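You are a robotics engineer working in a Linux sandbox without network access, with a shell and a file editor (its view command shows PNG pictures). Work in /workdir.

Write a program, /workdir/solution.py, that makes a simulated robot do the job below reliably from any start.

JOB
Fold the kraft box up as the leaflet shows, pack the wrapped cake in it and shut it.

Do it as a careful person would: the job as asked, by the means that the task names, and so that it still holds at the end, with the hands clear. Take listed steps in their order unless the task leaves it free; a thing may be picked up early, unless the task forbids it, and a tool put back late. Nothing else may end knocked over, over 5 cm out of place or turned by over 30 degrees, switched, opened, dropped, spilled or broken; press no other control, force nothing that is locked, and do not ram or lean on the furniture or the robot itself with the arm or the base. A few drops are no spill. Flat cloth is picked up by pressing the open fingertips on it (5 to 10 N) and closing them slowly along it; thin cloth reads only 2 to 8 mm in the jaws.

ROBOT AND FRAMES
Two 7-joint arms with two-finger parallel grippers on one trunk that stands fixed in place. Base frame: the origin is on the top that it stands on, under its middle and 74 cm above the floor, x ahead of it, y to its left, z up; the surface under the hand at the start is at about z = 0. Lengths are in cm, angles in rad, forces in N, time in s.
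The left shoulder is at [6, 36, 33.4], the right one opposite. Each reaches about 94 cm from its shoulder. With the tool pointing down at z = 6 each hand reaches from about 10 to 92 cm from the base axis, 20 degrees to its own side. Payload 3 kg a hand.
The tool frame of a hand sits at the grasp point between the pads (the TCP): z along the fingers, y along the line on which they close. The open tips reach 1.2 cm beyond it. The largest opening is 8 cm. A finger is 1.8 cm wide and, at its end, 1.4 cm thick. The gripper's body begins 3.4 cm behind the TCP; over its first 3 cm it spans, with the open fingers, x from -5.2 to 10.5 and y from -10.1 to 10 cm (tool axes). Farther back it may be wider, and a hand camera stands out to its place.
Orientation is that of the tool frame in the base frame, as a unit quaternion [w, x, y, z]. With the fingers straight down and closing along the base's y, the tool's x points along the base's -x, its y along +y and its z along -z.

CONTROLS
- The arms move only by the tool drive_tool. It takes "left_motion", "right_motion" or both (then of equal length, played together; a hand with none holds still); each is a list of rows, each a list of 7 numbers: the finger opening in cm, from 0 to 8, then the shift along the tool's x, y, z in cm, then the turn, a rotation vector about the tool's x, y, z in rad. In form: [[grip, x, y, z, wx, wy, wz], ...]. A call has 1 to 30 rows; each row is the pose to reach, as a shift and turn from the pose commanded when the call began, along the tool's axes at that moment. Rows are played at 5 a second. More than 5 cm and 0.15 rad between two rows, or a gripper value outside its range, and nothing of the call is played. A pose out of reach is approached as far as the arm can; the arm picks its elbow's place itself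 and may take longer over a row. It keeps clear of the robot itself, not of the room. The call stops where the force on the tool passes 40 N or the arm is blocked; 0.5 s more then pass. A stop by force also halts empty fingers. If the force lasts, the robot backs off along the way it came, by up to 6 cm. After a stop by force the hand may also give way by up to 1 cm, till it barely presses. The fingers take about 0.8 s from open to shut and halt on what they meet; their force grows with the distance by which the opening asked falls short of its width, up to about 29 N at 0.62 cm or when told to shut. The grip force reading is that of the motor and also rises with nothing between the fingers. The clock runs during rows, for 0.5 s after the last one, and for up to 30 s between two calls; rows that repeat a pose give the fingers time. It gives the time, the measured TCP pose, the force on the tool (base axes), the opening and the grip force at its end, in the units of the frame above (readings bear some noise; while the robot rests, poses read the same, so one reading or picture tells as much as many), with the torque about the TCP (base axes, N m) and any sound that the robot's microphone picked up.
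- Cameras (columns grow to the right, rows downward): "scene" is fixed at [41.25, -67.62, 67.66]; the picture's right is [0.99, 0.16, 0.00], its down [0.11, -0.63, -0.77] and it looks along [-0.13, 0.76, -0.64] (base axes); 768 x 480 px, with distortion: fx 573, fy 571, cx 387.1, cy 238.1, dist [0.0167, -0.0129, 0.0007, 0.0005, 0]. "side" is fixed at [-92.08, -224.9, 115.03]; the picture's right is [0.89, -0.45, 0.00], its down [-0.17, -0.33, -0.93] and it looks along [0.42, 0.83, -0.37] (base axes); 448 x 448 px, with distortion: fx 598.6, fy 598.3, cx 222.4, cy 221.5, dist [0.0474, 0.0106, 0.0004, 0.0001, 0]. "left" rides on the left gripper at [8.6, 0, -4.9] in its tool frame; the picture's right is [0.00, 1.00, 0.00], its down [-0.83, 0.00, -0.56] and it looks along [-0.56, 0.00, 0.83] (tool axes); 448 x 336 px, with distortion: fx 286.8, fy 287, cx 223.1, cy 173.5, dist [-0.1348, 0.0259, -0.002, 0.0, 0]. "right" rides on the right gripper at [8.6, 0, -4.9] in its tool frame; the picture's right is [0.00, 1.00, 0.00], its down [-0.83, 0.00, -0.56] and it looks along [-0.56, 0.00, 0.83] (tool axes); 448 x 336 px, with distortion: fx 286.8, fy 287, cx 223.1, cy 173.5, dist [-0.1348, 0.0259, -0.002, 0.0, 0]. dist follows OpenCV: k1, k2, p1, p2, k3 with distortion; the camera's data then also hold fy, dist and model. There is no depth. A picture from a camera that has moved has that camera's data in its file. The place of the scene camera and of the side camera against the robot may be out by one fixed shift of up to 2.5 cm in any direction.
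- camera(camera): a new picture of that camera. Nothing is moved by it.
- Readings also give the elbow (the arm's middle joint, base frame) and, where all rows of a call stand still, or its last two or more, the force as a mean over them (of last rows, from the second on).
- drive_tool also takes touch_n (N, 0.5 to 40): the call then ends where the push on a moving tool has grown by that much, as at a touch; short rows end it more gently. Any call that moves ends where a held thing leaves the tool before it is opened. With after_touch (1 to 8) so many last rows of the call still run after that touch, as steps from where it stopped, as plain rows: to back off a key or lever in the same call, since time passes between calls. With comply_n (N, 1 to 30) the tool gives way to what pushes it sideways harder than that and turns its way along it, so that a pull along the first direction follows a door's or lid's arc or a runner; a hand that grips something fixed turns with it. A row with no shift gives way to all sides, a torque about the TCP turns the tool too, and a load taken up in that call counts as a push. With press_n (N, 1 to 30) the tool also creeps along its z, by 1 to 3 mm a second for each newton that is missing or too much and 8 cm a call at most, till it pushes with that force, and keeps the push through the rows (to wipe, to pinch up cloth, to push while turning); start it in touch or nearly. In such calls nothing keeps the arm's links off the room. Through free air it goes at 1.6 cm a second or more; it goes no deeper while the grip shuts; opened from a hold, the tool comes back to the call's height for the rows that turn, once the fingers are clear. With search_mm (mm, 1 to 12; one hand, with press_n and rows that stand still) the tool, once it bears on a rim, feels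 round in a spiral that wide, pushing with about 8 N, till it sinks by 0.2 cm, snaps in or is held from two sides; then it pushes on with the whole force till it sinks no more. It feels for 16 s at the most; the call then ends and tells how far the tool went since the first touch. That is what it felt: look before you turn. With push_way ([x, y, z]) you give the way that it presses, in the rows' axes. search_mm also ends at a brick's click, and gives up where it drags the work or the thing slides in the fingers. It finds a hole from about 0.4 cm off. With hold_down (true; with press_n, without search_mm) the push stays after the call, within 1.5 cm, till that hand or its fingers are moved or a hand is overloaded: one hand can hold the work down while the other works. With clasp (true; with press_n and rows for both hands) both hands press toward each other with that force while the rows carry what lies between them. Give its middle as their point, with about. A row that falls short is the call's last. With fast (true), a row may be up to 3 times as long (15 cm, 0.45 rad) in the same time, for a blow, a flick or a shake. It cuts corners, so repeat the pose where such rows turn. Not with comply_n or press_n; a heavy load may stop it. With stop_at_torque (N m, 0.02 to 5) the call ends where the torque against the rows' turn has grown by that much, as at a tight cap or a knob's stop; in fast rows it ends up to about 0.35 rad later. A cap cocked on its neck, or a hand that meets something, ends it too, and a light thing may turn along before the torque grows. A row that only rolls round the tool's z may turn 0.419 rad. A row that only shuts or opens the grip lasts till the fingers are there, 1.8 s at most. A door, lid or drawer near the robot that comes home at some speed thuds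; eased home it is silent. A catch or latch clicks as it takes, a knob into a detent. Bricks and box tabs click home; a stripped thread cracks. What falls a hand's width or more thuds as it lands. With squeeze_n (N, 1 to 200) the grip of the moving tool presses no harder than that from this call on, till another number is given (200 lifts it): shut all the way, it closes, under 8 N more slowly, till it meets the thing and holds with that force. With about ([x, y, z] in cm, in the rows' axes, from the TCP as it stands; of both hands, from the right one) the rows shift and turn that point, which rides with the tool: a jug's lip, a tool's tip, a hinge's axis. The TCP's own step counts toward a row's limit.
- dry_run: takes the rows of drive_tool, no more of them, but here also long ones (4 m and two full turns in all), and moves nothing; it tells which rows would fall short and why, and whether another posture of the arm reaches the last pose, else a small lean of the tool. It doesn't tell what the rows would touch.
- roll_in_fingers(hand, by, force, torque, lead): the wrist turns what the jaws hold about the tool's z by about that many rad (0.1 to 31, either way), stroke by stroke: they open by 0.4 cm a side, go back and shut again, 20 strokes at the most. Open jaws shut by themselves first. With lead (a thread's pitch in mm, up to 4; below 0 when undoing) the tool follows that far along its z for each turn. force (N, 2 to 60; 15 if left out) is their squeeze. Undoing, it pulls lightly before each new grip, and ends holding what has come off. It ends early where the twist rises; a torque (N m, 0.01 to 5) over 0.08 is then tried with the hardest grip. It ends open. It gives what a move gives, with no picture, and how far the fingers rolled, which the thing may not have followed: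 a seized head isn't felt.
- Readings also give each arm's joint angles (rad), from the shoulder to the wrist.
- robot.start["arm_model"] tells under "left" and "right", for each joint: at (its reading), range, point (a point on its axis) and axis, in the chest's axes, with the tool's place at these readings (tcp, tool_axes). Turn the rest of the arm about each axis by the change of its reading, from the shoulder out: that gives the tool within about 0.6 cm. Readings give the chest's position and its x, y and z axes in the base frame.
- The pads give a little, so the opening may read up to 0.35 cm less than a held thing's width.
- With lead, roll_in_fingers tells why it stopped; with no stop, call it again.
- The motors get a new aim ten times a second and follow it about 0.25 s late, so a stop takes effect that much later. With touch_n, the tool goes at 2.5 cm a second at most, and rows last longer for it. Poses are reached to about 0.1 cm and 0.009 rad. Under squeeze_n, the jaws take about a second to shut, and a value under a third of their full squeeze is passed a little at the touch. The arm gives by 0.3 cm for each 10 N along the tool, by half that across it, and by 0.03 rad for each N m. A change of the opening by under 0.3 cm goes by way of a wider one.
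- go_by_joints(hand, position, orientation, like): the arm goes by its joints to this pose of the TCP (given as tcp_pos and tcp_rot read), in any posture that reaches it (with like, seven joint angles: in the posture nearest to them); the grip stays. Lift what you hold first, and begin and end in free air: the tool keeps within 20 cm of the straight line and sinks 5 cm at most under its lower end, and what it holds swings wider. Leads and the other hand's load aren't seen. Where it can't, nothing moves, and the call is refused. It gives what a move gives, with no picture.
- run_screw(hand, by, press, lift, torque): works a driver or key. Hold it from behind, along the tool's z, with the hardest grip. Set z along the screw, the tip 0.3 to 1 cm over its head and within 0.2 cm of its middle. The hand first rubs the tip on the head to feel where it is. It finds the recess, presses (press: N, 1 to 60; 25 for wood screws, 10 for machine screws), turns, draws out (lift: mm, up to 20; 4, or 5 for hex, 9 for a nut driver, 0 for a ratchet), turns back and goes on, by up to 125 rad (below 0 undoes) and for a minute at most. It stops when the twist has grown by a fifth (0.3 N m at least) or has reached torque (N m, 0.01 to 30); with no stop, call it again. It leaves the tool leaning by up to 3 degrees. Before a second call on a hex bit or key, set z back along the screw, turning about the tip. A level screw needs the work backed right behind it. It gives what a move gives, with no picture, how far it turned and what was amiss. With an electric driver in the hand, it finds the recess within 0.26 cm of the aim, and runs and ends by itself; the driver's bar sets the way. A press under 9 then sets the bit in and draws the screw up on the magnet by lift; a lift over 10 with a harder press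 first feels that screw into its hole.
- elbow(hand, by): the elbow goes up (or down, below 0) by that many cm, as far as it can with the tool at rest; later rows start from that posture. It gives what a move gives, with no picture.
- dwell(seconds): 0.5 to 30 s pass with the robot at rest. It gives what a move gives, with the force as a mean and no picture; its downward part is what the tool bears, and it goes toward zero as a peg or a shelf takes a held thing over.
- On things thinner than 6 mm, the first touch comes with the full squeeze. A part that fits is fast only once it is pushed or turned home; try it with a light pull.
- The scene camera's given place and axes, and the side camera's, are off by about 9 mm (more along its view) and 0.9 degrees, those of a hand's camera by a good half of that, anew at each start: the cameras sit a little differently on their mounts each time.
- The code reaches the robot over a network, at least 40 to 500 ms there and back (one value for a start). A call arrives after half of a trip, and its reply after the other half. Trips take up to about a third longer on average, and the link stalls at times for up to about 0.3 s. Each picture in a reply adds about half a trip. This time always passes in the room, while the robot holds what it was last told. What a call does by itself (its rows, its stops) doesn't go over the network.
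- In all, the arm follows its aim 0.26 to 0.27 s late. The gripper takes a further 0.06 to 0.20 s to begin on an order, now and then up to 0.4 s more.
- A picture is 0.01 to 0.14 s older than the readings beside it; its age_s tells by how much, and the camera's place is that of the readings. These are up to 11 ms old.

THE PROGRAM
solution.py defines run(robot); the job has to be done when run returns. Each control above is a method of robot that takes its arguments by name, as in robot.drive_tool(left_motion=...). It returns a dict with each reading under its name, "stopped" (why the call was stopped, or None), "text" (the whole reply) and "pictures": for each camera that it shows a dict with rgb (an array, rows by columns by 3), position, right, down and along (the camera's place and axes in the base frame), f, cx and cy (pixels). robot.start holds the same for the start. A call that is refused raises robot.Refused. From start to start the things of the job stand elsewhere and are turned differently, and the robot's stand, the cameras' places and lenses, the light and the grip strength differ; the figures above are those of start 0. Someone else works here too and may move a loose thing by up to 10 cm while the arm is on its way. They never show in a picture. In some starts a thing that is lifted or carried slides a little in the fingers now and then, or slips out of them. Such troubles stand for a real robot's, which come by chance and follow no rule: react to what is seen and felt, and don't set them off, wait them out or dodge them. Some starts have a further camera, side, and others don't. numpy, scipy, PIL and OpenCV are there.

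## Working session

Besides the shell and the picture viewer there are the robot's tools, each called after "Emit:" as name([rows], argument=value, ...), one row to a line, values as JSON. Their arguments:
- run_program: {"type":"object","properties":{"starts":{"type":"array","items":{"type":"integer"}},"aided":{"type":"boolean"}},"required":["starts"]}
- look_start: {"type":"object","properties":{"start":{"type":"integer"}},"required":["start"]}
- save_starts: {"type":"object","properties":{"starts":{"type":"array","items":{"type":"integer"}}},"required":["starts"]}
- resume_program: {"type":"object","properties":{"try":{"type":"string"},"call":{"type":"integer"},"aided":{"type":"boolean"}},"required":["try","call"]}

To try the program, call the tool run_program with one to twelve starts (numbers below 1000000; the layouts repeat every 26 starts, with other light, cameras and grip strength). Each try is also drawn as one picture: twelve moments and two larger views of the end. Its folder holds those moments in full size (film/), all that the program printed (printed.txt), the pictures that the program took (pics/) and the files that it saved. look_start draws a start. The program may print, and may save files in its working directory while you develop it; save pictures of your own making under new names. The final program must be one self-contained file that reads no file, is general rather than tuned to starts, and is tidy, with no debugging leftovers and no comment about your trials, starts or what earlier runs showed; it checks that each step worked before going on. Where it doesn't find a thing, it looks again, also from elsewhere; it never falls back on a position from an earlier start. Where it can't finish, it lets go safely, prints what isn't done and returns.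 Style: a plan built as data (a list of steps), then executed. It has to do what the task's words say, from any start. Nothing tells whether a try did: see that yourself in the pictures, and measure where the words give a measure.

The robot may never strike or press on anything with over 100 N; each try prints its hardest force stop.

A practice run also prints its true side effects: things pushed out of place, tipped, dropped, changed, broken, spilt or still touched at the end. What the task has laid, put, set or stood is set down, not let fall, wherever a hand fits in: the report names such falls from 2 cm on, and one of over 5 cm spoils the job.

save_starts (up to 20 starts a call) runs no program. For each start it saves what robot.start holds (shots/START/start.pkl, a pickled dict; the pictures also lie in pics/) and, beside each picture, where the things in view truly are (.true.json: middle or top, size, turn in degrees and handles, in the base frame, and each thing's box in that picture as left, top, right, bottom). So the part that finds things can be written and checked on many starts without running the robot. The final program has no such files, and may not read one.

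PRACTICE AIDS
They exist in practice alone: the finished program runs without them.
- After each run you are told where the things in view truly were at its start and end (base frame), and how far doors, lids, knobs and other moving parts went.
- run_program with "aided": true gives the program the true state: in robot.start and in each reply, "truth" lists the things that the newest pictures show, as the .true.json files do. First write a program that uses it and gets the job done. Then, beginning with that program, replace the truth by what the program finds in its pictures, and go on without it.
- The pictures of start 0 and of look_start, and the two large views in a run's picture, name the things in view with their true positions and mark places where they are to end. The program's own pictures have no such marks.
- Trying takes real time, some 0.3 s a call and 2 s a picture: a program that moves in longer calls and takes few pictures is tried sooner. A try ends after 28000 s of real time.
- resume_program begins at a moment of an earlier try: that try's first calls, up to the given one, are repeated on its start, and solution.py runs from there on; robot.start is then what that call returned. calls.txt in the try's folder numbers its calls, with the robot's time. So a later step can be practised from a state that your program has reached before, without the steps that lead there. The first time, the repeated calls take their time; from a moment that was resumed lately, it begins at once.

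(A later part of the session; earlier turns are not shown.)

```bash
cd /workdir; for d in $(ls -d runs/* | tail -3); do echo $d; grep -v STOP $d/log.txt; done
```

```text
runs/018_start35
 left [17.81, 13.26, 1.41] F [-3.5, 0.2, 16.1] w 0.0 t 9.7 
ready [25.06, 0.03, 1.27] [-0.2, -0.5, 0.3] 0.0 33.5 [0.0, -0.0, -0.0]
push [24.58, 0.05, 1.3] [3.1, -1.4, -0.1] 0.0 33.0 [0.0, -0.0, -0.0]
arc [24.43, 0.1, 2.65] [3.7, -0.3, 0.9] 0.0 33.3 [1.4, 4.0, 3.9]
arc [23.41, 0.05, 5.52] [2.4, -0.5, 0.9] 0.0 33.6 [1.9, 15.5, 15.3]
arc [21.69, 0.05, 7.24] [0.8, 1.0, 0.9] 0.0 33.6 [0.3, 29.7, 23.0]
arc [20.32, 0.16, 8.15] [0.0, 0.2, 0.1] 0.0 33.4 [0.0, 10.0, 5.3]
arc [18.66, 0.09, 8.58] [0.7, -0.2, 0.1] 0.0 33.5 [0.0, 10.0, 5.3]
rel [24.39, 0.13, 11.96] [-1.1, 0.2, -0.3] 0.0 33.2 [0.0, 10.0, 5.3]
rel [24.36, 0.12, 11.93] [-0.2, -0.6, 0.3] 0.0 33.3 [0.0, 10.0, 5.3]
runs/018_start61
 left [31.58, 25.21, 1.41] F [-3.1, -2.1, 19.0] w 0.0 t 11.1 
down [13.91, 20.11, 1.36] [0.2, 0.3, -0.2] 8.01 0.1 [-0.0, 0.0]
pinch [14.28, 20.16, 1.35] [6.7, -0.2, -0.2] 4.98 5.4 [0.2, 0.0]
arc10 [14.0, 20.13, 2.2] [-0.6, 0.3, 0.3] 3.45 0.0 [0.8, 0.0]
arc25 [13.5, 20.06, 3.61] [-0.6, 0.2, 0.7] 1.32 0.1 [0.8, 0.0]
arc45 [12.47, 20.03, 5.08] [0.2, 0.1, 0.6] 0.0 13.0 [0.8, 0.0]
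arc60 [11.3, 20.01, 5.87] [-0.1, -1.1, -0.4] 0.0 12.3 [0.8, 0.0]
rel [11.3, 20.01, 5.87] [0.3, -0.1, 0.4] 8.0 0.1 [0.8, 0.0]
rel [16.07, 20.0, 8.03] [-0.3, 0.5, 0.2] 8.0 0.1 [0.8, 0.0]
runs/018_start9
 left [31.47, 25.2, 1.42] F [-2.8, -1.4, 18.3] w 0.0 t 10.8 
ready [15.26, 20.51, 1.26] [0.7, 0.0, -0.3] 0.0 21.4 [-0.0, 0.0]
push [14.97, 20.78, 1.31] [7.3, -0.1, 0.1] 0.0 21.0 [-0.0, 0.0]
arc5 [14.93, 20.77, 1.78] [6.4, 0.1, 0.4] 0.0 21.0 [4.3, 0.0]
arc20 [14.61, 20.77, 3.37] [5.9, -0.9, 2.7] 0.0 21.4 [18.8, 0.0]
arc45 [13.25, 20.78, 5.7] [5.7, 0.1, 4.3] 0.0 20.8 [42.7, 0.0]
arc70 [10.84, 20.79, 7.26] [4.4, -3.0, 8.4] 0.0 21.2 [68.5, 0.0]
rel [10.65, 20.71, 7.92] [-0.5, 0.8, 0.1] 0.0 21.3 [32.2, 0.0]
rel [15.9, 20.65, 8.06] [-0.3, 0.2, -0.1] 0.0 20.7 [32.2, 0.0]
f90 [9.12, 20.68, 4.29] [0.8, 0.2, 0.2] 0.0 20.9 [89.2, 0.0]
rel [15.82, 20.72, 4.0] [0.1, -0.2, -0.3] 0.0 21.8 [43.3, 0.0]
rel+5 [15.82, 20.73, 4.01] [-0.3, 0.2, -0.2] 0.0 21.3 [43.3, 0.0]
fold120 [19.62, 9.59, 5.44] [-0.2, -0.1, 0.5] 0.0 21.3 [43.3, 0.0]
  rel [17.42, 13.18, 8.9] [-0.0, -0.2, 1.1] 0.0 21.1 [43.3, 0.0]
fold150 [19.31, 9.65, 3.25] [-0.5, 0.4, -0.8] 0.0 20.9 [43.3, 0.0]
  rel [17.43, 13.24, 8.73] [-0.7, -0.5, -1.0] 0.0 21.0 [43.3, 0.0]
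fold168 [18.81, 10.22, 2.21] [0.3, -0.2, -0.5] 0.0 21.6 [43.3, 0.0]
  rel [17.47, 13.17, 8.83] [-0.3, -0.4, 0.3] 0.0 21.1 [43.2, 0.0]
  rel+10 [17.5, 13.16, 8.83] [-0.2, 0.5, 0.7] 0.0 21.2 [43.2, 0.0]
```

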